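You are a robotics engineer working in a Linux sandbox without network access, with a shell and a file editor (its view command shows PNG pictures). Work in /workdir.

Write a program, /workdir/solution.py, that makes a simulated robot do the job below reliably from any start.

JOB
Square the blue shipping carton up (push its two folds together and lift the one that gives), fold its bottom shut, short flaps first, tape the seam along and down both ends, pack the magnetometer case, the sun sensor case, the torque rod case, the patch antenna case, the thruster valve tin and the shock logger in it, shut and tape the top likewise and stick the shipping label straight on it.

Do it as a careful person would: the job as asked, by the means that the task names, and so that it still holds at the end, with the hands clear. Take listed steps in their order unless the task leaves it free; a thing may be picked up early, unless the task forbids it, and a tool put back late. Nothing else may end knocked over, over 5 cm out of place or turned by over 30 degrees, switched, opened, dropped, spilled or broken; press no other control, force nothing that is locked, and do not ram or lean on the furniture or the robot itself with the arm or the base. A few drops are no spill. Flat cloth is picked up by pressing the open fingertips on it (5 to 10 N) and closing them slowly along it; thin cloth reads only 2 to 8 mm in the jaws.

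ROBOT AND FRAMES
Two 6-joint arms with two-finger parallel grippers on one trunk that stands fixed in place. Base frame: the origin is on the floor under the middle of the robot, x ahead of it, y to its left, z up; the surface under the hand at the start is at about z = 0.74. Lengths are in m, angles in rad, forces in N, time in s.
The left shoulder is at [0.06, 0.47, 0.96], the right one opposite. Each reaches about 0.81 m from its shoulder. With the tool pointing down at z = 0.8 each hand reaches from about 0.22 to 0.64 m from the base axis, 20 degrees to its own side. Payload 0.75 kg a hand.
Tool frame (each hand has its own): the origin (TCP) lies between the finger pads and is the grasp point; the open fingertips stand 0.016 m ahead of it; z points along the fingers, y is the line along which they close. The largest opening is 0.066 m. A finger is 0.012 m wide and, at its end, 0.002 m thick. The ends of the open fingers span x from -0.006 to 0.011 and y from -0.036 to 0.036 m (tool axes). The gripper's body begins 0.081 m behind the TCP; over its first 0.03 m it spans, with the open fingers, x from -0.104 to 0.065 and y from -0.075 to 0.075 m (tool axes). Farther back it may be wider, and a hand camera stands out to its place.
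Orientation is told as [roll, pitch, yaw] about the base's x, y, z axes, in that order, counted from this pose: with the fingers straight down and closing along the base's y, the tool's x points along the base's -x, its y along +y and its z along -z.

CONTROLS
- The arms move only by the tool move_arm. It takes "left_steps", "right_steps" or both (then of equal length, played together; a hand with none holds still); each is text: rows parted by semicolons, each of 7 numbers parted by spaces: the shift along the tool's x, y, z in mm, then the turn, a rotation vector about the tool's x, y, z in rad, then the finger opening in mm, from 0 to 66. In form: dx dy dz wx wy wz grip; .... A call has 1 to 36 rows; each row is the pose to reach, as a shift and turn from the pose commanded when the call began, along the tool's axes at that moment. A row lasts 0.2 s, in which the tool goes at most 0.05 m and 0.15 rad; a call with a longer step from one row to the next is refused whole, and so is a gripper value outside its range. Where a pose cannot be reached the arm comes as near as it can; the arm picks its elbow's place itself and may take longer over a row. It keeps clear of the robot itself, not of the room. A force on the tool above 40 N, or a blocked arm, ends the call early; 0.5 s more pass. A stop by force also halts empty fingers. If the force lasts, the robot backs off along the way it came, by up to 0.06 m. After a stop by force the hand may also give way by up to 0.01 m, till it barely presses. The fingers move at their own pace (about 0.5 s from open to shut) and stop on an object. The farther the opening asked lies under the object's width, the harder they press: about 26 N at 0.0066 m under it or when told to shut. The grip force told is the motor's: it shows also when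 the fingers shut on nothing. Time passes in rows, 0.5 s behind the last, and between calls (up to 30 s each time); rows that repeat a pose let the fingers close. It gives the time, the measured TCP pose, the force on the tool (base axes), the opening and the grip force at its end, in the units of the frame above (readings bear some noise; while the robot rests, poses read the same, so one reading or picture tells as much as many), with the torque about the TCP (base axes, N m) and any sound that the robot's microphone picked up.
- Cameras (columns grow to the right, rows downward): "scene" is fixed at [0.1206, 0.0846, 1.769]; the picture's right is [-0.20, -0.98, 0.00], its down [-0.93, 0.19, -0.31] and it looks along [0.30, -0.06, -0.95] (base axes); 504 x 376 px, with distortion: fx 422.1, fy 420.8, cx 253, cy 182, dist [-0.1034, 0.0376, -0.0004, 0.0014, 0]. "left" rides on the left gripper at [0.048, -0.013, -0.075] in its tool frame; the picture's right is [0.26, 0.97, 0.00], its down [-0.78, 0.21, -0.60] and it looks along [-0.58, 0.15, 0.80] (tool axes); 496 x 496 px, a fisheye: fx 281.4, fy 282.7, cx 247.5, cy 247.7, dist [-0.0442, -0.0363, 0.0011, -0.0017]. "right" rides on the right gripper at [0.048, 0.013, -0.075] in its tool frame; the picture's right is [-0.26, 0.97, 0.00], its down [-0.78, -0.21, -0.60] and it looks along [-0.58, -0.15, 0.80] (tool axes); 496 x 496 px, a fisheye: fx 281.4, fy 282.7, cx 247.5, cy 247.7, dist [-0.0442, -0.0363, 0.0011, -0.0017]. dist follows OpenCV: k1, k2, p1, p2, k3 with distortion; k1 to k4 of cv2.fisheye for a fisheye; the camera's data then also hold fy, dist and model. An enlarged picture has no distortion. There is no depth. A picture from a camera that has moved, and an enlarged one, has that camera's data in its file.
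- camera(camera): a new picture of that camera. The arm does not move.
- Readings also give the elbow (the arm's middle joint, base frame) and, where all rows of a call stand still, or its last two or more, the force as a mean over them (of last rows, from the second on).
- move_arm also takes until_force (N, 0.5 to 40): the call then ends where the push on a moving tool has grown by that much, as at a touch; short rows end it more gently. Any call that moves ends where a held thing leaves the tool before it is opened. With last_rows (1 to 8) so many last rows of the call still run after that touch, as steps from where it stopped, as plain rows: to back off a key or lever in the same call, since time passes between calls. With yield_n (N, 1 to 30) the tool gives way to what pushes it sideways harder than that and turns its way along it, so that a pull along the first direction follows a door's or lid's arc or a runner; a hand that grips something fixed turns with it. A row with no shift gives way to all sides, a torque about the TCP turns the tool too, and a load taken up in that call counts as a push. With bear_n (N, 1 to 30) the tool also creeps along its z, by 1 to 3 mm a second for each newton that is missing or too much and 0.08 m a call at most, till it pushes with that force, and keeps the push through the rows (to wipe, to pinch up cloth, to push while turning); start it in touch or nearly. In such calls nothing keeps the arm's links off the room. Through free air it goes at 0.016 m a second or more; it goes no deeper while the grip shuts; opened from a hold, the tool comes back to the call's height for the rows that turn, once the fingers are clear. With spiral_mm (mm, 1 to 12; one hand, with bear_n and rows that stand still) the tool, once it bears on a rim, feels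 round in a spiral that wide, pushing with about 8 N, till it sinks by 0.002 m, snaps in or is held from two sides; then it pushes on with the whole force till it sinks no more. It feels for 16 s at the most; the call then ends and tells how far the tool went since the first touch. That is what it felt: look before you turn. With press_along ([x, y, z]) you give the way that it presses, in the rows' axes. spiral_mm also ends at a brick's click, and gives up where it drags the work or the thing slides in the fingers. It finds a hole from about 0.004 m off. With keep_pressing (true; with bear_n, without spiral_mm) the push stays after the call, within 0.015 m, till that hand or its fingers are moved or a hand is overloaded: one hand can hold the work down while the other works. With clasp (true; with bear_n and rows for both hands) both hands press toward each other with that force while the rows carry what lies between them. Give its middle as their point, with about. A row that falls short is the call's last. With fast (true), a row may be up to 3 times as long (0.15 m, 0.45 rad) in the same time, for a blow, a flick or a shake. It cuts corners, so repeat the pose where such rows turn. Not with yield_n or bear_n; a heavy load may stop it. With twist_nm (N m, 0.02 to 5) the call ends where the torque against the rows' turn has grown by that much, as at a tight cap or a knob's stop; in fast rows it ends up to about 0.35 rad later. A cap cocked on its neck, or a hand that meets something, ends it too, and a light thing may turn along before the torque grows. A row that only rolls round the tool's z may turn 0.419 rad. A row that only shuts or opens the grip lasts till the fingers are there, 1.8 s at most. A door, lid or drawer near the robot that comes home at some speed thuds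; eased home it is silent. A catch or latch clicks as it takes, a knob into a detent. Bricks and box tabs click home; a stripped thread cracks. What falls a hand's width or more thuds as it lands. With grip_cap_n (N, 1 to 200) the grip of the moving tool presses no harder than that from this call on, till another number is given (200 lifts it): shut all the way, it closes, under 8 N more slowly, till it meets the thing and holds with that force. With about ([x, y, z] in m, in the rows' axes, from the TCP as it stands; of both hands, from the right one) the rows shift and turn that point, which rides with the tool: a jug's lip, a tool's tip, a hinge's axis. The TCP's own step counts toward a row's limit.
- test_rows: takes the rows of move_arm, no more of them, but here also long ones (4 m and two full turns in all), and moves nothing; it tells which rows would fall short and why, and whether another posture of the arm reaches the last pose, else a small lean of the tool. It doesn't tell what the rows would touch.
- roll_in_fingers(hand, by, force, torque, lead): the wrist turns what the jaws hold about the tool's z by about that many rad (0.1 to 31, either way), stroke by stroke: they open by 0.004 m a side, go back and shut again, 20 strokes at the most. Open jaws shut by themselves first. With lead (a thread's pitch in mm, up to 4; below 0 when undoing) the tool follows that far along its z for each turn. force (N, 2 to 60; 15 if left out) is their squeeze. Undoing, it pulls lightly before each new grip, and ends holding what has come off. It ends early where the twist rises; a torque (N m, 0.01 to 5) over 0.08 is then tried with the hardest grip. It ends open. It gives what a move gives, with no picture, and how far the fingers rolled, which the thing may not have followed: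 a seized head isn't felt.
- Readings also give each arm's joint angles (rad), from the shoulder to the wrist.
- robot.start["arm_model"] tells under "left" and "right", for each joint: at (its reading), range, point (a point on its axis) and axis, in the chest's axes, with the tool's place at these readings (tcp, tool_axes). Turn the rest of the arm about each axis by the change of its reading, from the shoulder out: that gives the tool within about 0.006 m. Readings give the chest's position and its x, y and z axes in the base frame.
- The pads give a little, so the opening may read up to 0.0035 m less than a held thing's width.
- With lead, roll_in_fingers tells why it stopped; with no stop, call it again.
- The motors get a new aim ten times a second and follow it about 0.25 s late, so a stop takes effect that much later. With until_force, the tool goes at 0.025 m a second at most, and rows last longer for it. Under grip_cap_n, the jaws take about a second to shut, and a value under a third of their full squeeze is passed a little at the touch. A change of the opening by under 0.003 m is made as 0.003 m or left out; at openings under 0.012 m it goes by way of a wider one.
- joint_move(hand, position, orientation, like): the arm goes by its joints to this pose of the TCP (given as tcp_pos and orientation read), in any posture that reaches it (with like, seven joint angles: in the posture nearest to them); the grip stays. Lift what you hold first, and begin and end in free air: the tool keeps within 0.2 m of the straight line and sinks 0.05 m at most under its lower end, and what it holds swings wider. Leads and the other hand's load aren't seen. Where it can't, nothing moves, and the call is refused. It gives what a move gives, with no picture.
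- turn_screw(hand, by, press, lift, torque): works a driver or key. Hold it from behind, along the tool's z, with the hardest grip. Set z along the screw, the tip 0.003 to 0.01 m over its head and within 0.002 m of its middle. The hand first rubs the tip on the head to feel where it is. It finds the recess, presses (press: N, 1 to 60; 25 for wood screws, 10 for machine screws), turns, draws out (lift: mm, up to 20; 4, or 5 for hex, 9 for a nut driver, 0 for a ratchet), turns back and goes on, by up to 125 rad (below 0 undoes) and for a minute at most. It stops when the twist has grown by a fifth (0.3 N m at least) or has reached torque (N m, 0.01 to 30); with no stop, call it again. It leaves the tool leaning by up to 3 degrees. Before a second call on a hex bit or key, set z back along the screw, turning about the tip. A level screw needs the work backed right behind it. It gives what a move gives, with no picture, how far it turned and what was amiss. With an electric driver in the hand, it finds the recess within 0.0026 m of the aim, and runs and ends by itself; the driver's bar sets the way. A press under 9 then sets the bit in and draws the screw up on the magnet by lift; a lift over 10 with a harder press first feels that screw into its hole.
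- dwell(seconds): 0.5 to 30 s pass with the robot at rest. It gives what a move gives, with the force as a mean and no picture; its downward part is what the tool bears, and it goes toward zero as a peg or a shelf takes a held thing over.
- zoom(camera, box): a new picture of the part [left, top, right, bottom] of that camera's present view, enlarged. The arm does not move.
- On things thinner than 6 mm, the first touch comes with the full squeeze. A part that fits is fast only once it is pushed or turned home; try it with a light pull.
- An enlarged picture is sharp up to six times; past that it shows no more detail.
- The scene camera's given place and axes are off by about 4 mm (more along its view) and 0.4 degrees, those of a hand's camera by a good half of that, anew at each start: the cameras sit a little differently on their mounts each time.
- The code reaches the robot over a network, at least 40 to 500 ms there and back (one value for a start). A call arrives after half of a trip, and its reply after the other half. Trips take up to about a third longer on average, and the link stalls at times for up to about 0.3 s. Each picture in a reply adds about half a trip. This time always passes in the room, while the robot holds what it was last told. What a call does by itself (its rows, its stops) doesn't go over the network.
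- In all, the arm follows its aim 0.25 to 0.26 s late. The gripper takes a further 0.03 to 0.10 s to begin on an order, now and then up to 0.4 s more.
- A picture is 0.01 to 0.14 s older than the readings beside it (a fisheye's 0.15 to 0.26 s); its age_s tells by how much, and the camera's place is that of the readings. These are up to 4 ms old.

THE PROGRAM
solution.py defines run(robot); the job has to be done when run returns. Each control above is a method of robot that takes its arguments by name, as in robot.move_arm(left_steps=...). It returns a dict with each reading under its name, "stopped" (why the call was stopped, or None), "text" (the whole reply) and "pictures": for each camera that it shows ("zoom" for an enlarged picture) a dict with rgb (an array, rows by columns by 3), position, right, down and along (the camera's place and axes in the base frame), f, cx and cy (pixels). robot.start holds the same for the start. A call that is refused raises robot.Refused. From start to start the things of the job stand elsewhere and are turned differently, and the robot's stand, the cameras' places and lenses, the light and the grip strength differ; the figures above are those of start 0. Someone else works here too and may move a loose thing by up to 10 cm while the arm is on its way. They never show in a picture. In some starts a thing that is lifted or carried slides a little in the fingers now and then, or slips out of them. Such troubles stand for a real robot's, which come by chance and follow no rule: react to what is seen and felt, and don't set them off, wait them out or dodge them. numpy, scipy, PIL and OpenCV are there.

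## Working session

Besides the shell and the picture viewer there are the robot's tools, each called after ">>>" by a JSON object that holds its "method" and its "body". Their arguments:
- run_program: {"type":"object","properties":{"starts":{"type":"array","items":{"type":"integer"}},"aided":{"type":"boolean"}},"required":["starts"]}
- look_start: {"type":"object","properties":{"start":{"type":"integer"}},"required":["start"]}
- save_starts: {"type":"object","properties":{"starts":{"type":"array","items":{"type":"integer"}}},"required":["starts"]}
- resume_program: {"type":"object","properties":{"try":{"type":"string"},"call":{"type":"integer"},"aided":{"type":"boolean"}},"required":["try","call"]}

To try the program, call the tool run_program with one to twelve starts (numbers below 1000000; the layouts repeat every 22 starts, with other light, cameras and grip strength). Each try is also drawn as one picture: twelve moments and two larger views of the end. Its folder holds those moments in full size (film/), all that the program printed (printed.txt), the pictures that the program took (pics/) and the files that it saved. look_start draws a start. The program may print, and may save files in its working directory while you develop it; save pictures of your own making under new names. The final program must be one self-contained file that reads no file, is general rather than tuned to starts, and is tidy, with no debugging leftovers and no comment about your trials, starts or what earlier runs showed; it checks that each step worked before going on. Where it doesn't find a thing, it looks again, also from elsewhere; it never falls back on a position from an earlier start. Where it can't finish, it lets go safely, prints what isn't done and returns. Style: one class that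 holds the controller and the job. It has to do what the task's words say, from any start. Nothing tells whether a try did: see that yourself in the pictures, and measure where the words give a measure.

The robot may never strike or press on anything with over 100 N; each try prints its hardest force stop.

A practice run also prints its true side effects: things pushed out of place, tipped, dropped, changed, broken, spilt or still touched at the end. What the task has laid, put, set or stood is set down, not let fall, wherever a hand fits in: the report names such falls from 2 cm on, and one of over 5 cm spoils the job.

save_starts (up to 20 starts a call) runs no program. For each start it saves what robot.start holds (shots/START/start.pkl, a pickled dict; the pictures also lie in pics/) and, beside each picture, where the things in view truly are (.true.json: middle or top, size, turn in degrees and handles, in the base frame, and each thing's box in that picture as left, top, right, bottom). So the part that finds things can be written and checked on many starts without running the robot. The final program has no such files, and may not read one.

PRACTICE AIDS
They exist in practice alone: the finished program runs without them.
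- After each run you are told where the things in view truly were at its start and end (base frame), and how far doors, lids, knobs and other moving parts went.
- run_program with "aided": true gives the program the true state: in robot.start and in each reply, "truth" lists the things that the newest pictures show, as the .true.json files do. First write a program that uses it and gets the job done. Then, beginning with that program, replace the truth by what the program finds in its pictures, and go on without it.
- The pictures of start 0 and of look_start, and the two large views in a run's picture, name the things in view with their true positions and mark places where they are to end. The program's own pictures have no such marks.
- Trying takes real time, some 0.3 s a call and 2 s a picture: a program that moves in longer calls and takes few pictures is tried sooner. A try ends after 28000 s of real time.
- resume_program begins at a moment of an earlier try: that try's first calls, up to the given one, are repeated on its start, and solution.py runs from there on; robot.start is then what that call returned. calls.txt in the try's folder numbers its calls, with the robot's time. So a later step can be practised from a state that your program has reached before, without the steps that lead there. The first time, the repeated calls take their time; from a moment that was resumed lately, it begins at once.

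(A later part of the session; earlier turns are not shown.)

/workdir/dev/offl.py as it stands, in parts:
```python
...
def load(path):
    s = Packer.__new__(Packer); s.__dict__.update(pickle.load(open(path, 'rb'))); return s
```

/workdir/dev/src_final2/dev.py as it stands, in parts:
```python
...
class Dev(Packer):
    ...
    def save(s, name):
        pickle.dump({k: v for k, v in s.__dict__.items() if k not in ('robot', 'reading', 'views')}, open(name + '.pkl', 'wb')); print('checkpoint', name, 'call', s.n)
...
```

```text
truly, at the start (base frame, m): blue shipping carton middle [0.418, 0.073, 0.742], turned -103.0 degrees; magnetometer case middle [0.372, 0.307, 0.754], turned 64.0 degrees; blue shipping carton inside top [0.374, 0.082, 0.828], turned -103.0 degrees; sun sensor case middle [0.615, 0.26, 0.753], turned -177.0 degrees; torque rod case middle [0.668, 0.43, 0.754], turned -19.0 degrees; patch antenna case middle [0.534, 0.287, 0.751], turned 175.0 degrees; thruster valve tin middle [0.454, 0.323, 0.756], turned -95.0 degrees; shock logger middle [0.411, 0.509, 0.75], turned -163.0 degrees; shipping label middle [0.696, -0.346, 0.815], turned -66.0 degrees; blue shipping carton back bottom flap middle [0.288, -0.072, 0.752], turned to 0.0 degrees (shut 90.0, open 0.0); blue shipping carton back wall middle [0.38, -0.093, 0.752], turned to 178.0 degrees (shut 90.0, open 0.0); blue shipping carton front bottom flap middle [0.326, 0.093, 0.742], turned to 0.0 degrees (shut 90.0, open 0.0); blue shipping carton left bottom flap middle [0.338, 0.127, 0.749], turned to 0.0 degrees (shut 90.0, open 0.0); blue shipping carton left wall middle [0.426, 0.107, 0.749], turned to 2.0 degrees (shut 90.0, open 0.0); blue shipping carton back top flap middle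 [0.471, -0.114, 0.752], turned to 0.0 degrees (shut 90.0, open 0.0); blue shipping carton front top flap middle [0.509, 0.052, 0.742], turned to 0.0 degrees (shut 90.0, open 0.0)
truly, at the end (base frame, m): blue shipping carton middle [0.376, -0.025, 0.792], turned -33.0 degrees; magnetometer case middle [0.407, -0.106, 0.761], turned 145.0 degrees; blue shipping carton inside top [0.329, -0.098, 0.748], turned -33.0 degrees; sun sensor case middle [0.344, -0.06, 0.758], turned 147.0 degrees; torque rod case middle [0.362, -0.16, 0.761], turned -31.0 degrees; patch antenna case middle [0.28, -0.021, 0.758], turned 63.0 degrees; thruster valve tin middle [0.292, -0.121, 0.761], turned -45.0 degrees; shock logger middle [0.241, -0.08, 0.757], turned 142.0 degrees; shipping label middle [0.305, -0.13, 0.845], turned 58.0 degrees
truly, parts that move: blue shipping carton back bottom flap turns from 90 (shut) to 0 (open) degrees: 0 at the start, -0.8 to 90.3 on the way, 90 at the end; blue shipping carton back wall turns from 90 (shut) to 0 (open) degrees: 178 at the start, 45 to 178 on the way, 89.4 at the end; blue shipping carton front bottom flap turns from 90 (shut) to 0 (open) degrees: 0 at the start, 0 to 90.3 on the way, 90 at the end; blue shipping carton left bottom flap turns from 90 (shut) to 0 (open) degrees: 0 at the start, 0 to 148.1 on the way, 89.8 at the end; blue shipping carton left wall turns from 90 (shut) to 0 (open) degrees: 2 at the start, 2 to 92.1 on the way, 90.6 at the end; blue shipping carton back top flap turns from 90 (shut) to 0 (open) degrees: 0 at the start, -3.4 to 90.3 on the way, 90 at the end; blue shipping carton front top flap turns from 90 (shut) to 0 (open) degrees: 0 at the start, -0.3 to 90.3 on the way, 90.2 at the end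; blue shipping carton left top flap turns from 90 (shut) to 0 (open) degrees: 0 at the start, 0 to 143.6 on the way, 89.9 at the end
The carton is packed, taped and labelled.

start 223: the program ran to its end; ended at 1747 s after 685 calls; force stops 0; side effects: none; picture: runs/161_start223/film.png
truly, at the start (base frame, m): blue shipping carton middle [0.47, 0.005, 0.742], turned -90.0 degrees; magnetometer case middle [0.64, 0.16, 0.754], turned -96.0 degrees; blue shipping carton inside top [0.425, 0.005, 0.828], turned -90.0 degrees; sun sensor case middle [0.371, 0.182, 0.753], turned 133.0 degrees; torque rod case middle [0.575, 0.305, 0.754], turned 88.0 degrees; patch antenna case middle [0.5, 0.313, 0.751], turned -145.0 degrees; thruster valve tin middle [0.651, 0.271, 0.756], turned 103.0 degrees; shock logger middle [0.383, 0.393, 0.75], turned -32.0 degrees; shipping label middle [0.735, -0.4, 0.815], turned -90.0 degrees; blue shipping carton back bottom flap middle [0.376, -0.165, 0.752], turned to 0.0 degrees (shut 90.0, open 0.0); blue shipping carton front bottom flap middle [0.376, 0.005, 0.742], turned to 0.0 degrees (shut 90.0, open 0.0); blue shipping carton back wall middle [0.47, -0.165, 0.752], turned to 178.0 degrees (shut 90.0, open 0.0); blue shipping carton left bottom flap middle [0.38, 0.04, 0.749], turned to 0.0 degrees (shut 90.0, open 0.0); blue shipping carton left wall middle [0.47, 0.04, 0.749], turned to 2.0 degrees (shut 90.0, open 0.0); blue shipping carton back top flap middle [0.564, -0.165, 0.752], turned to 0.0 degrees (shut 90.0, open 0.0); blue shipping carton front top flap middle [0.564, 0.005, 0.742], turned to 0.0 degrees (shut 90.0, open 0.0)
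truly, at the end (base frame, m): blue shipping carton middle [0.436, -0.094, 0.792], turned -42.0 degrees; magnetometer case middle [0.461, -0.183, 0.761], turned -46.0 degrees; blue shipping carton inside top [0.378, -0.159, 0.748], turned -42.0 degrees; sun sensor case middle [0.404, -0.121, 0.758], turned 141.0 degrees; torque rod case middle [0.403, -0.224, 0.761], turned 144.0 degrees; patch antenna case middle [0.341, -0.073, 0.758], turned 145.0 degrees; thruster valve tin middle [0.343, -0.171, 0.761], turned 59.0 degrees; shock logger middle [0.295, -0.126, 0.757], turned 134.0 degrees; shipping label middle [0.348, -0.185, 0.846], turned 49.0 degrees
truly, parts that move: blue shipping carton back bottom flap turns from 90 (shut) to 0 (open) degrees: 0 at the start, -0.9 to 90.3 on the way, 90 at the end; blue shipping carton front bottom flap turns from 90 (shut) to 0 (open) degrees: 0 at the start, -0.1 to 90.3 on the way, 90 at the end; blue shipping carton back wall turns from 90 (shut) to 0 (open) degrees: 178 at the start, 45 to 178 on the way, 88.9 at the end; blue shipping carton left bottom flap turns from 90 (shut) to 0 (open) degrees: 0 at the start, 0 to 150.2 on the way, 89.7 at the end; blue shipping carton left wall turns from 90 (shut) to 0 (open) degrees: 2 at the start, 2 to 92.1 on the way, 91.1 at the end; blue shipping carton back top flap turns from 90 (shut) to 0 (open) degrees: 0 at the start, -0.8 to 90.4 on the way, 90 at the end; blue shipping carton front top flap turns from 90 (shut) to 0 (open) degrees: 0 at the start, -0.2 to 90.3 on the way, 90.2 at the end; blue shipping carton left top flap turns from 90 (shut) to 0 (open) degrees: 0 at the start, 0 to 143.7 on the way, 89.9 at the end
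Mishap: the short flaps don't stay shut.
The carton is packed, taped and labelled.

start 224: the program ran to its end; ended at 1422 s after 595 calls; force stops 0; side effects: none; picture: runs/161_start224/film.png
truly, at the start (base frame, m): blue shipping carton middle [0.355, 0.014, 0.742], turned -77.0 degrees; magnetometer case middle [0.452, 0.347, 0.754], turned 130.0 degrees; blue shipping carton inside top [0.311, 0.004, 0.828], turned -77.0 degrees; sun sensor case middle [0.295, 0.361, 0.753], turned -83.0 degrees; torque rod case middle [0.651, 0.192, 0.754], turned -94.0 degrees; patch antenna case middle [0.435, 0.251, 0.751], turned -99.0 degrees; thruster valve tin middle [0.584, 0.302, 0.756], turned -6.0 degrees; shock logger middle [0.366, 0.467, 0.75], turned 113.0 degrees; shipping label middle [0.728, -0.359, 0.815], turned -74.0 degrees; blue shipping carton left wall middle [0.347, 0.048, 0.749], turned to 2.0 degrees (shut 90.0, open 0.0); blue shipping carton left bottom flap middle [0.259, 0.028, 0.749], turned to 0.0 degrees (shut 90.0, open 0.0); blue shipping carton front bottom flap middle [0.263, -0.007, 0.742], turned to 0.0 degrees (shut 90.0, open 0.0); blue shipping carton left top flap middle [0.435, 0.068, 0.749], turned to 0.0 degrees (shut 90.0, open 0.0); blue shipping carton front top flap middle [0.446, 0.035, 0.742], turned to 0.0 degrees (shut 90.0, open 0.0); blue shipping carton back wall middle [0.393, -0.152, 0.752], turned to 178.0 degrees (shut 90.0, open 0.0); blue shipping carton back bottom flap middle [0.301, -0.173, 0.752], turned to 0.0 degrees (shut 90.0, open 0.0)
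truly, at the end (base frame, m): blue shipping carton middle [0.4, -0.062, 0.792], turned -38.0 degrees; magnetometer case middle [0.429, -0.147, 0.761], turned 139.0 degrees; sun sensor case middle [0.37, -0.097, 0.758], turned 142.0 degrees; torque rod case middle [0.376, -0.199, 0.761], turned -35.0 degrees; patch antenna case middle [0.308, -0.05, 0.758], turned 149.0 degrees; thruster valve tin middle [0.31, -0.149, 0.761], turned 42.0 degrees; shock logger middle [0.266, -0.107, 0.757], turned -43.0 degrees; shipping label middle [0.318, -0.16, 0.845], turned 53.0 degrees
truly, parts that move: blue shipping carton left wall turns from 90 (shut) to 0 (open) degrees: 2 at the start, 2 to 92.1 on the way, 90.8 at the end; blue shipping carton left bottom flap turns from 90 (shut) to 0 (open) degrees: 0 at the start, 0 to 149.1 on the way, 89.7 at the end; blue shipping carton front bottom flap turns from 90 (shut) to 0 (open) degrees: 0 at the start, -0.1 to 90.3 on the way, 90 at the end; blue shipping carton left top flap turns from 90 (shut) to 0 (open) degrees: 0 at the start, 0 to 143.6 on the way, 89.9 at the end; blue shipping carton front top flap turns from 90 (shut) to 0 (open) degrees: 0 at the start, -0.2 to 90.3 on the way, 90.2 at the end; blue shipping carton back wall turns from 90 (shut) to 0 (open) degrees: 178 at the start, 45 to 178 on the way, 89.2 at the end; blue shipping carton back bottom flap turns from 90 (shut) to 0 (open) degrees: 0 at the start, -0.1 to 90.3 on the way, 90 at the end; blue shipping carton back top flap turns from 90 (shut) to 0 (open) degrees: 0 at the start, -1.1 to 90.3 on the way, 90 at the end
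The carton is packed, taped and labelled.

start 225: the program ran to its end; ended at 1422 s after 602 calls; force stops 0; side effects: none; picture: runs/161_start225/film.png
truly, at the start (base frame, m): blue shipping carton middle [0.358, 0.023, 0.742], turned -89.0 degrees; magnetometer case middle [0.479, 0.206, 0.754], turned -82.0 degrees; blue shipping carton inside top [0.314, 0.022, 0.828], turned -89.0 degrees; sun sensor case middle [0.447, 0.359, 0.753], turned 106.0 degrees; torque rod case middle [0.589, 0.176, 0.754], turned -20.0 degrees; patch antenna case middle [0.486, 0.456, 0.751], turned 139.0 degrees; thruster valve tin middle [0.39, 0.237, 0.756], turned 4.0 degrees; shock logger middle [0.347, 0.336, 0.75], turned 145.0 degrees; shipping label middle [0.727, -0.324, 0.815], turned -91.0 degrees; blue shipping carton front bottom flap middle [0.264, 0.021, 0.742], turned to 0.0 degrees (shut 90.0, open 0.0); blue shipping carton left bottom flap middle [0.268, 0.056, 0.749], turned to 0.0 degrees (shut 90.0, open 0.0); blue shipping carton left wall middle [0.357, 0.058, 0.749], turned to 2.0 degrees (shut 90.0, open 0.0); blue shipping carton back bottom flap middle [0.268, -0.149, 0.752], turned to 0.0 degrees (shut 90.0, open 0.0); blue shipping carton back wall middle [0.362, -0.147, 0.752], turned to 178.0 degrees (shut 90.0, open 0.0); blue shipping carton left top flap middle [0.447, 0.06, 0.749], turned to 0.0 degrees (shut 90.0, open 0.0); blue shipping carton front top flap middle [0.452, 0.025, 0.742], turned to 0.0 degrees (shut 90.0, open 0.0)
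truly, at the end (base frame, m): blue shipping carton middle [0.392, -0.062, 0.792], turned -38.0 degrees; magnetometer case middle [0.42, -0.145, 0.761], turned -42.0 degrees; sun sensor case middle [0.362, -0.098, 0.756], turned -39.0 degrees; patch antenna case middle [0.296, -0.046, 0.758], turned 148.0 degrees; thruster valve tin middle [0.305, -0.151, 0.761], turned 173.0 degrees; shock logger middle [0.254, -0.103, 0.757], turned 137.0 degrees; shipping label middle [0.313, -0.16, 0.846], turned 51.0 degrees
truly, parts that move: blue shipping carton front bottom flap turns from 90 (shut) to 0 (open) degrees: 0 at the start, -0.4 to 90.3 on the way, 90 at the end; blue shipping carton left bottom flap turns from 90 (shut) to 0 (open) degrees: 0 at the start, 0 to 148.8 on the way, 89.7 at the end; blue shipping carton left wall turns from 90 (shut) to 0 (open) degrees: 2 at the start, 2 to 92.1 on the way, 90.8 at the end; blue shipping carton back bottom flap turns from 90 (shut) to 0 (open) degrees: 0 at the start, -0.2 to 90.3 on the way, 90 at the end; blue shipping carton back wall turns from 90 (shut) to 0 (open) degrees: 178 at the start, 45 to 178 on the way, 89.2 at the end; blue shipping carton left top flap turns from 90 (shut) to 0 (open) degrees: 0 at the start, 0 to 143.6 on the way, 89.9 at the end; blue shipping carton front top flap turns from 90 (shut) to 0 (open) degrees: 0 at the start, 0 to 90.3 on the way, 90.1 at the end; blue shipping carton back top flap turns from 90 (shut) to 0 (open) degrees: 0 at the start, -1 to 90.3 on the way, 89.9 at the end
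Mishap: the tape gun slipped out of the right hand.
The carton is packed, taped and labelled.

start 226: the program ran to its end; ended at 1469 s after 621 calls; force stops 0; side effects: none; picture: runs/161_start226/film.png
truly, at the start (base frame, m): blue shipping carton middle [0.423, 0.058, 0.742], turned -85.0 degrees; magnetometer case middle [0.492, 0.458, 0.754], turned 11.0 degrees; blue shipping carton inside top [0.379, 0.054, 0.828], turned -85.0 degrees; sun sensor case middle [0.303, 0.261, 0.753], turned 77.0 degrees; torque rod case middle [0.519, 0.311, 0.754], turned -170.0 degrees; patch antenna case middle [0.646, 0.377, 0.751], turned 22.0 degrees; thruster valve tin middle [0.382, 0.253, 0.756], turned -108.0 degrees; shock logger middle [0.355, 0.379, 0.75], turned -54.0 degrees; shipping label middle [0.76, -0.315, 0.815], turned -128.0 degrees; blue shipping carton back bottom flap middle [0.344, -0.119, 0.752], turned to 0.0 degrees (shut 90.0, open 0.0); blue shipping carton front bottom flap middle [0.33, 0.05, 0.742], turned to 0.0 degrees (shut 90.0, open 0.0); blue shipping carton back wall middle [0.438, -0.111, 0.752], turned to 178.0 degrees (shut 90.0, open 0.0); blue shipping carton left bottom flap middle [0.33, 0.085, 0.749], turned to 0.0 degrees (shut 90.0, open 0.0); blue shipping carton left wall middle [0.42, 0.093, 0.749], turned to 2.0 degrees (shut 90.0, open 0.0); blue shipping carton back top flap middle [0.531, -0.103, 0.752], turned to 0.0 degrees (shut 90.0, open 0.0); blue shipping carton front top flap middle [0.517, 0.066, 0.742], turned to 0.0 degrees (shut 90.0, open 0.0)
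truly, at the end (base frame, m): blue shipping carton middle [0.397, -0.054, 0.792], turned -35.0 degrees; magnetometer case middle [0.427, -0.134, 0.761], turned -39.0 degrees; blue shipping carton inside top [0.347, -0.124, 0.748], turned -35.0 degrees; sun sensor case middle [0.369, -0.086, 0.758], turned -35.0 degrees; torque rod case middle [0.384, -0.187, 0.761], turned 151.0 degrees; patch antenna case middle [0.305, -0.042, 0.758], turned -123.0 degrees; thruster valve tin middle [0.314, -0.151, 0.759], turned -53.0 degrees; shock logger middle [0.265, -0.102, 0.757], turned 138.0 degrees; shipping label middle [0.32, -0.147, 0.845], turned 55.0 degrees
truly, parts that move: blue shipping carton back bottom flap turns from 90 (shut) to 0 (open) degrees: 0 at the start, -0.9 to 90.3 on the way, 90 at the end; blue shipping carton front bottom flap turns from 90 (shut) to 0 (open) degrees: 0 at the start, -0.1 to 90.4 on the way, 90 at the end; blue shipping carton back wall turns from 90 (shut) to 0 (open) degrees: 178 at the start, 45 to 178 on the way, 89.2 at the end; blue shipping carton left bottom flap turns from 90 (shut) to 0 (open) degrees: 0 at the start, 0 to 150 on the way, 89.8 at the end; blue shipping carton left wall turns from 90 (shut) to 0 (open) degrees: 2 at the start, 2 to 92.1 on the way, 90.8 at the end; blue shipping carton back top flap turns from 90 (shut) to 0 (open) degrees: 0 at the start, -1.9 to 90.3 on the way, 90 at the end; blue shipping carton front top flap turns from 90 (shut) to 0 (open) degrees: 0 at the start, -1.1 to 90.3 on the way, 90.2 at the end; blue shipping carton left top flap turns from 90 (shut) to 0 (open) degrees: 0 at the start, 0 to 143.6 on the way, 89.9 at the end
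The carton is packed, taped and labelled.

start 228: the program ran to its end; ended at 1848 s after 748 calls; force stops 0; side effects: none; picture: runs/161_start228/film.png
truly, at the start (base frame, m): blue shipping carton middle [0.396, -0.042, 0.742], turned -89.0 degrees; magnetometer case middle [0.553, 0.166, 0.754], turned 115.0 degrees; blue shipping carton inside top [0.351, -0.043, 0.828], turned -89.0 degrees; sun sensor case middle [0.293, 0.323, 0.753], turned 84.0 degrees; torque rod case middle [0.381, 0.162, 0.754], turned 129.0 degrees; patch antenna case middle [0.48, 0.294, 0.751], turned 128.0 degrees; thruster valve tin middle [0.368, 0.384, 0.756], turned -117.0 degrees; shock logger middle [0.284, 0.19, 0.75], turned 113.0 degrees; shipping label middle [0.678, -0.421, 0.815], turned -109.0 degrees; blue shipping carton left bottom flap middle [0.305, -0.008, 0.749], turned to 0.0 degrees (shut 90.0, open 0.0); blue shipping carton front bottom flap middle [0.302, -0.043, 0.742], turned to 0.0 degrees (shut 90.0, open 0.0); blue shipping carton left wall middle [0.395, -0.007, 0.749], turned to 2.0 degrees (shut 90.0, open 0.0); blue shipping carton back bottom flap middle [0.304, -0.213, 0.752], turned to 0.0 degrees (shut 90.0, open 0.0); blue shipping carton back wall middle [0.398, -0.212, 0.752], turned to 178.0 degrees (shut 90.0, open 0.0); blue shipping carton left top flap middle [0.485, -0.006, 0.749], turned to 0.0 degrees (shut 90.0, open 0.0); blue shipping carton front top flap middle [0.49, -0.041, 0.742], turned to 0.0 degrees (shut 90.0, open 0.0)
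truly, at the end (base frame, m): blue shipping carton middle [0.413, -0.069, 0.792], turned -38.0 degrees; magnetometer case middle [0.438, -0.154, 0.761], turned 138.0 degrees; blue shipping carton inside top [0.359, -0.138, 0.748], turned -38.0 degrees; sun sensor case middle [0.38, -0.103, 0.758], turned -39.0 degrees; torque rod case middle [0.385, -0.203, 0.761], turned 141.0 degrees; patch antenna case middle [0.321, -0.057, 0.758], turned 147.0 degrees; thruster valve tin middle [0.322, -0.155, 0.761], turned -69.0 degrees; shock logger middle [0.277, -0.112, 0.757], turned -38.0 degrees; shipping label middle [0.332, -0.164, 0.846], turned 52.0 degrees; red tape gun middle [0.386, -0.442, 0.769], turned 23.0 degrees
truly, parts that move: blue shipping carton left bottom flap turns from 90 (shut) to 0 (open) degrees: 0 at the start, 0 to 150.2 on the way, 89.7 at the end; blue shipping carton front bottom flap turns from 90 (shut) to 0 (open) degrees: 0 at the start, 0 to 90.3 on the way, 90 at the end; blue shipping carton left wall turns from 90 (shut) to 0 (open) degrees: 2 at the start, 2 to 92.1 on the way, 91 at the end; blue shipping carton back bottom flap turns from 90 (shut) to 0 (open) degrees: 0 at the start, 0 to 90.3 on the way, 90 at the end; blue shipping carton back wall turns from 90 (shut) to 0 (open) degrees: 178 at the start, 45 to 178 on the way, 89 at the end; blue shipping carton left top flap turns from 90 (shut) to 0 (open) degrees: 0 at the start, 0 to 143.6 on the way, 89.9 at the end; blue shipping carton front top flap turns from 90 (shut) to 0 (open) degrees: 0 at the start, 0 to 90.3 on the way, 90.2 at the end; blue shipping carton back top flap turns from 90 (shut) to 0 (open) degrees: 0 at the start, -1.1 to 90.3 on the way,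 89.3 at the end
The carton is packed, taped and labelled.

start 229: the program ran to its end; ended at 1581 s after 663 calls; force stops 0; side effects: none; picture: runs/161_start229/film.png
truly, at the start (base frame, m): blue shipping carton middle [0.349, -0.078, 0.742], turned -73.0 degrees; magnetometer case middle [0.572, -0.044, 0.754], turned -29.0 degrees; blue shipping carton inside top [0.306, -0.091, 0.828], turned -73.0 degrees; sun sensor case middle [0.438, 0.152, 0.753], turned 23.0 degrees; torque rod case middle [0.387, 0.322, 0.754], turned -88.0 degrees; patch antenna case middle [0.525, 0.33, 0.751], turned 83.0 degrees; thruster valve tin middle [0.591, 0.186, 0.756], turned 72.0 degrees; shock logger middle [0.433, 0.23, 0.75], turned 7.0 degrees; shipping label middle [0.687, -0.4, 0.815], turned -109.0 degrees; blue shipping carton left wall middle [0.338, -0.044, 0.749], turned to 2.0 degrees (shut 90.0, open 0.0); blue shipping carton left bottom flap middle [0.252, -0.07, 0.749], turned to 0.0 degrees (shut 90.0, open 0.0); blue shipping carton front bottom flap middle [0.259, -0.105, 0.742], turned to 0.0 degrees (shut 90.0, open 0.0); blue shipping carton back wall middle [0.397, -0.241, 0.752], turned to 178.0 degrees (shut 90.0, open 0.0); blue shipping carton left top flap middle [0.425, -0.019, 0.749], turned to 0.0 degrees (shut 90.0, open 0.0); blue shipping carton back bottom flap middle [0.307, -0.268, 0.752], turned to 0.0 degrees (shut 90.0, open 0.0); blue shipping carton front top flap middle [0.438, -0.051, 0.742], turned to 0.0 degrees (shut 90.0, open 0.0)
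truly, at the end (base frame, m): blue shipping carton middle [0.4, -0.071, 0.792], turned -39.0 degrees; magnetometer case middle [0.432, -0.156, 0.761], turned 138.0 degrees; blue shipping carton inside top [0.345, -0.139, 0.748], turned -39.0 degrees; sun sensor case middle [0.365, -0.103, 0.758], turned -37.0 degrees; torque rod case middle [0.372, -0.204, 0.761], turned -33.0 degrees; patch antenna case middle [0.308, -0.058, 0.758], turned 57.0 degrees; thruster valve tin middle [0.309, -0.154, 0.761], turned -59.0 degrees; shock logger middle [0.261, -0.114, 0.757], turned 141.0 degrees; shipping label middle [0.319, -0.168, 0.846], turned 51.0 degrees; red tape gun middle [0.43, -0.479, 0.769], turned 15.0 degrees
truly, parts that move: blue shipping carton left wall turns from 90 (shut) to 0 (open) degrees: 2 at the start, 2 to 92.1 on the way, 90.7 at the end; blue shipping carton left bottom flap turns from 90 (shut) to 0 (open) degrees: 0 at the start, 0 to 150.1 on the way, 89.7 at the end; blue shipping carton front bottom flap turns from 90 (shut) to 0 (open) degrees: 0 at the start, -0.2 to 90.3 on the way, 90 at the end; blue shipping carton back wall turns from 90 (shut) to 0 (open) degrees: 178 at the start, 45 to 178 on the way, 89.3 at the end; blue shipping carton left top flap turns from 90 (shut) to 0 (open) degrees: 0 at the start, 0 to 143.6 on the way, 89.9 at the end; blue shipping carton back bottom flap turns from 90 (shut) to 0 (open) degrees: 0 at the start, -0.3 to 90.3 on the way, 90 at the end; blue shipping carton front top flap turns from 90 (shut) to 0 (open) degrees: 0 at the start, -0.4 to 90.3 on the way, 90.2 at the end; blue shipping carton back top flap turns from 90 (shut) to 0 (open) degrees: 0 at the start, -0.7 to 90.3 on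 the way, 90 at the end
Mishap: the sun sensor case slipped out of the left hand.
Mishap: the shock logger slipped out of the left hand.
The carton is packed, taped and labelled.

start 230: the program ran to its end; ended at 1545 s after 634 calls; force stops 0; side effects: none; picture: runs/161_start230/film.png
truly, at the start (base frame, m): blue shipping carton middle [0.355, -0.074, 0.742], turned -84.0 degrees; magnetometer case middle [0.652, -0.114, 0.754], turned -83.0 degrees; blue shipping carton inside top [0.311, -0.079, 0.828], turned -84.0 degrees; sun sensor case middle [0.372, 0.159, 0.753], turned -116.0 degrees; torque rod case middle [0.545, 0.074, 0.754], turned -58.0 degrees; patch antenna case middle [0.473, 0.323, 0.751], turned 87.0 degrees; thruster valve tin middle [0.65, 0.142, 0.756], turned 45.0 degrees; shock logger middle [0.539, 0.188, 0.75], turned -88.0 degrees; shipping label middle [0.681, -0.489, 0.815], turned -106.0 degrees; blue shipping carton back wall middle [0.374, -0.243, 0.752], turned to 178.0 degrees (shut 90.0, open 0.0); blue shipping carton back bottom flap middle [0.28, -0.253, 0.752], turned to 0.0 degrees (shut 90.0, open 0.0); blue shipping carton left wall middle [0.352, -0.039, 0.749], turned to 2.0 degrees (shut 90.0, open 0.0); blue shipping carton back top flap middle [0.467, -0.233, 0.752], turned to 0.0 degrees (shut 90.0, open 0.0); blue shipping carton left top flap middle [0.441, -0.03, 0.749], turned to 0.0 degrees (shut 90.0, open 0.0); blue shipping carton left bottom flap middle [0.262, -0.049, 0.749], turned to 0.0 degrees (shut 90.0, open 0.0); blue shipping carton front bottom flap middle [0.262, -0.084, 0.742], turned to 0.0 degrees (shut 90.0, open 0.0)
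truly, at the end (base frame, m): blue shipping carton middle [0.406, -0.065, 0.792], turned -39.0 degrees; blue shipping carton inside top [0.351, -0.133, 0.748], turned -39.0 degrees; sun sensor case middle [0.372, -0.096, 0.758], turned 141.0 degrees; torque rod case middle [0.381, -0.198, 0.761], turned 143.0 degrees; patch antenna case middle [0.313, -0.049, 0.758], turned 56.0 degrees; thruster valve tin middle [0.31, -0.147, 0.762], turned 40.0 degrees; shock logger middle [0.27, -0.106, 0.757], turned 142.0 degrees; shipping label middle [0.324, -0.159, 0.845], turned 51.0 degrees; red tape gun middle [0.437, -0.487, 0.769], turned 15.0 degrees
truly, parts that move: blue shipping carton back wall turns from 90 (shut) to 0 (open) degrees: 178 at the start, 45 to 178 on the way, 89.1 at the end; blue shipping carton back bottom flap turns from 90 (shut) to 0 (open) degrees: 0 at the start, -0.9 to 90.3 on the way, 90 at the end; blue shipping carton left wall turns from 90 (shut) to 0 (open) degrees: 2 at the start, 2 to 92.1 on the way, 90.9 at the end; blue shipping carton back top flap turns from 90 (shut) to 0 (open) degrees: 0 at the start, -1 to 90.3 on the way, 89.9 at the end; blue shipping carton left top flap turns from 90 (shut) to 0 (open) degrees: 0 at the start, 0 to 143.6 on the way, 89.9 at the end; blue shipping carton left bottom flap turns from 90 (shut) to 0 (open) degrees: 0 at the start, 0 to 149.7 on the way, 89.7 at the end; blue shipping carton front bottom flap turns from 90 (shut) to 0 (open) degrees: 0 at the start, -0.4 to 90.3 on the way, 90 at the end; blue shipping carton front top flap turns from 90 (shut) to 0 (open) degrees: 0 at the start, 0 to 90.3 on the way, 90.2 at the end
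The carton is packed, taped and labelled.

start 231: the program ran to its end; ended at 2486 s after 978 calls; force stops 0; side effects: none; picture: runs/161_start231/film.png
truly, at the start (base frame, m): blue shipping carton middle [0.359, 0.024, 0.742], turned -90.0 degrees; magnetometer case middle [0.535, 0.258, 0.754], turned 8.0 degrees; blue shipping carton inside top [0.315, 0.024, 0.828], turned -90.0 degrees; sun sensor case middle [0.304, 0.269, 0.753], turned 49.0 degrees; torque rod case middle [0.592, 0.075, 0.754], turned -15.0 degrees; patch antenna case middle [0.317, 0.369, 0.751], turned -156.0 degrees; thruster valve tin middle [0.58, 0.157, 0.756], turned 120.0 degrees; shock logger middle [0.413, 0.256, 0.75], turned 60.0 degrees; shipping label middle [0.75, -0.351, 0.815], turned -60.0 degrees; blue shipping carton back bottom flap middle [0.265, -0.146, 0.752], turned to 0.0 degrees (shut 90.0, open 0.0); blue shipping carton back wall middle [0.359, -0.146, 0.752], turned to 178.0 degrees (shut 90.0, open 0.0); blue shipping carton front bottom flap middle [0.265, 0.024, 0.742], turned to 0.0 degrees (shut 90.0, open 0.0); blue shipping carton left bottom flap middle [0.269, 0.059, 0.749], turned to 0.0 degrees (shut 90.0, open 0.0); blue shipping carton left wall middle [0.359, 0.059, 0.749], turned to 2.0 degrees (shut 90.0, open 0.0); blue shipping carton back top flap middle [0.453, -0.147, 0.752], turned to 0.0 degrees (shut 90.0, open 0.0); blue shipping carton front top flap middle [0.453, 0.023, 0.742], turned to 0.0 degrees (shut 90.0, open 0.0)
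truly, at the end (base frame, m): blue shipping carton middle [0.382, -0.058, 0.792], turned -32.0 degrees; magnetometer case middle [0.415, -0.141, 0.761], turned 145.0 degrees; blue shipping carton inside top [0.336, -0.131, 0.748], turned -32.0 degrees; sun sensor case middle [0.353, -0.098, 0.758], turned -33.0 degrees; patch antenna case middle [0.288, -0.057, 0.758], turned 63.0 degrees; thruster valve tin middle [0.296, -0.153, 0.762], turned 179.0 degrees; shock logger middle [0.25, -0.117, 0.757], turned -32.0 degrees; shipping label middle [0.307, -0.162, 0.847], turned 58.0 degrees
truly, parts that move: blue shipping carton back bottom flap turns from 90 (shut) to 0 (open) degrees: 0 at the start, -0.5 to 90.3 on the way, 90 at the end; blue shipping carton back wall turns from 90 (shut) to 0 (open) degrees: 178 at the start, 45 to 178 on the way, 88.7 at the end; blue shipping carton front bottom flap turns from 90 (shut) to 0 (open) degrees: 0 at the start, 0 to 90.4 on the way, 90 at the end; blue shipping carton left bottom flap turns from 90 (shut) to 0 (open) degrees: 0 at the start, 0 to 150 on the way, 89.8 at the end; blue shipping carton left wall turns from 90 (shut) to 0 (open) degrees: 2 at the start, 2 to 92.1 on the way, 91.3 at the end; blue shipping carton back top flap turns from 90 (shut) to 0 (open) degrees: 0 at the start, -0.5 to 90.3 on the way, 88.1 at the end; blue shipping carton front top flap turns from 90 (shut) to 0 (open) degrees: 0 at the start, -0.5 to 90.3 on the way, 90.2 at the end; blue shipping carton left top flap turns from 90 (shut) to 0 (open) degrees: 0 at the start, 0 to 143.6 on the way, 89.9 at the end
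Mishap: the tape doesn't come down both ends.
Mishap: the tape doesn't come down both ends.
Mishap: the tape doesn't come down both ends.
The carton is packed, taped and labelled.
```

```bash
cd /workdir; cat > dev/walls2.py <<'E'
import sys,glob,json,cv2,numpy as np
from PIL import Image, ImageDraw
run=sys.argv[1]; ds=sorted(glob.glob(f'/workdir/runs/{run}_start*'))
if len(sys.argv)>2: ds=[d for d in ds if d.split('start')[-1] in sys.argv[2:]]
rows=[]
for d in ds:
    r=[]; prev=None
    for f in sorted(glob.glob(d+'/pics/*_zoom.json'),key=lambda f:int(f.split('/')[-1].split('_')[0])):
        j=json.load(open(f)); p=np.array(j['position'])
        if p[2]<1.4 and prev is not None and np.linalg.norm(p-prev)<0.002 and j['along'][2]>-0.85:
            h=cv2.cvtColor(cv2.imread(f[:-5]+'.png'),cv2.COLOR_BGR2HSV)
            blue=((abs(h[...,0].astype(int)-106)<12)&(h[...,1]>90)).mean(); brown=((abs(h[...,0].astype(int)-15)<8)&(h[...,1]>90)).mean()
            if blue>0.35 and brown>0.06: r.append((f[:-5]+'.png','L' if p[0]<0.33 else 'R'))
        prev=p
    rows.append(r)
W=125; per=12; cells=[]
for d,r in zip(ds,rows):
    if len(cells)%per+len(r)>per and len(cells)%per: cells+=[None]*(per-len(cells)%per)
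    cells+=[(d,)+x for x in r]; cells+=[None]*(-len(cells)%6)
im=Image.new('RGB',(per*W,W*((len(cells)+per-1)//per)),'white'); dr=ImageDraw.Draw(im)
for i,c in enumerate(cells):
    if c: x,y=(i%per)*W,(i//per)*W; im.paste(Image.open(c[1]).rotate(180).resize((W-2,W-2)),(x,y)); dr.text((x+2,y+W-14),c[0].split('start')[-1]+' '+c[2]+' '+c[1].split('/')[-1].split('_')[0],fill='yellow')
im.save('/tmp/a.png')
E
python3 dev/walls2.py 161
```

```text
(no output)
```

View /tmp/a.png

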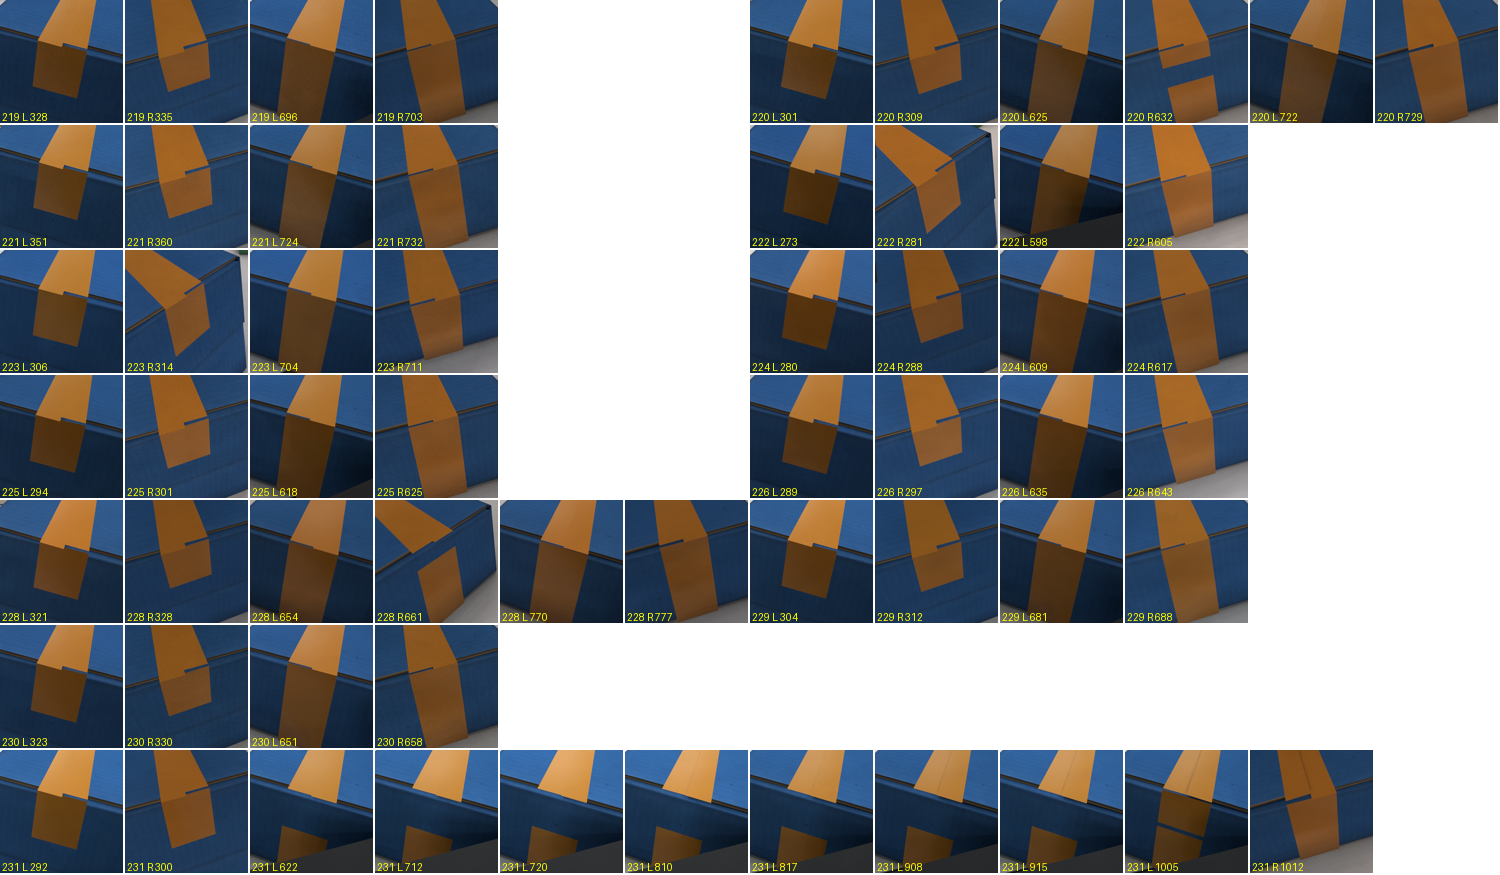

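```bash
cd /workdir; md5sum solution.py dev/final2.py; ls; cat dev/ends.py; ls -d */ | tail -20
```

```text
0aa3eca10b06b10c319ac456d7491a8d  solution.py
0aa3eca10b06b10c319ac456d7491a8d  dev/final2.py
dev
pics
runs
shots
solution.py
src
start0
#!/usr/bin/env python3
# ends.py RUN: the program's last look at the finished carton in each start
import sys, glob
from PIL import Image, ImageDraw
ds=sorted(glob.glob(f'/workdir/runs/{sys.argv[1]}_start*'))
W=Image.new('RGB',(4*400,300*((len(ds)+3)//4)))
for j,d in enumerate(ds):
    f=sorted(glob.glob(d+'/pics/*_zoom.png'))[-2]
    im=Image.open(f).convert('RGB'); w,h=im.size
    im=im.crop((int(w*.14),int(h*.14),int(w*.86),int(h*.86))).resize((400,300),Image.LANCZOS)
    ImageDraw.Draw(im).text((3,3),d.split('_')[-1],fill=(255,255,0)); W.paste(im,((j%4)*400,(j//4)*300))
W.save('/tmp/a.png')
dev/
pics/
runs/
shots/
src/
start0/
```

```bash
cd /workdir; python3 dev/ends.py 161; cat dev/sum.sh; wc -l src/*.py
```

```text
#!/bin/bash
# sum.sh RUN: mishaps, stops and thuds of each start
for d in /workdir/runs/$1_start*; do echo "--- $(basename $d) $(tail -1 $d/log.txt | cut -c1-22) $(grep -c . $d/calls.txt)"; awk '/^== [0-9]/{st=$2} /Mishap|STOP|SHORT|thud|NOT DONE|Error/{sub(/\| l .*/,""); print "  " st ": " substr($0,1,170)}' $d/log.txt; done
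   225 src/00_head.py
   162 src/05_shapes.py
   213 src/10_sight.py
   304 src/30_motion.py
   331 src/40_seeing.py
   224 src/50_square.py
   182 src/55_carry.py
   121 src/60_flaps.py
   362 src/65_tape.py
   269 src/70_pack.py
   143 src/75_label.py
    85 src/80_job.py
   155 src/dev.py
    21 src/drop.py
    16 src/dropdry.py
     6 src/dropdry2.py
    58 src/dry.py
    18 src/dry_more.py
    21 src/inj.py
     5 src/sub.py
     6 src/t1.py
     9 src/t2.py
     2 src/t3.py
     8 src/t4.py
    52 src/tlib.py
    17 src/tr.py
    12 src/y.py
    17 src/y0.py
    10 src/y1.py
    22 src/y2.py
    15 src/y3.py
    16 src/ychain.py
     8 src/yr.py
    11 src/z.py
  3126 total
```

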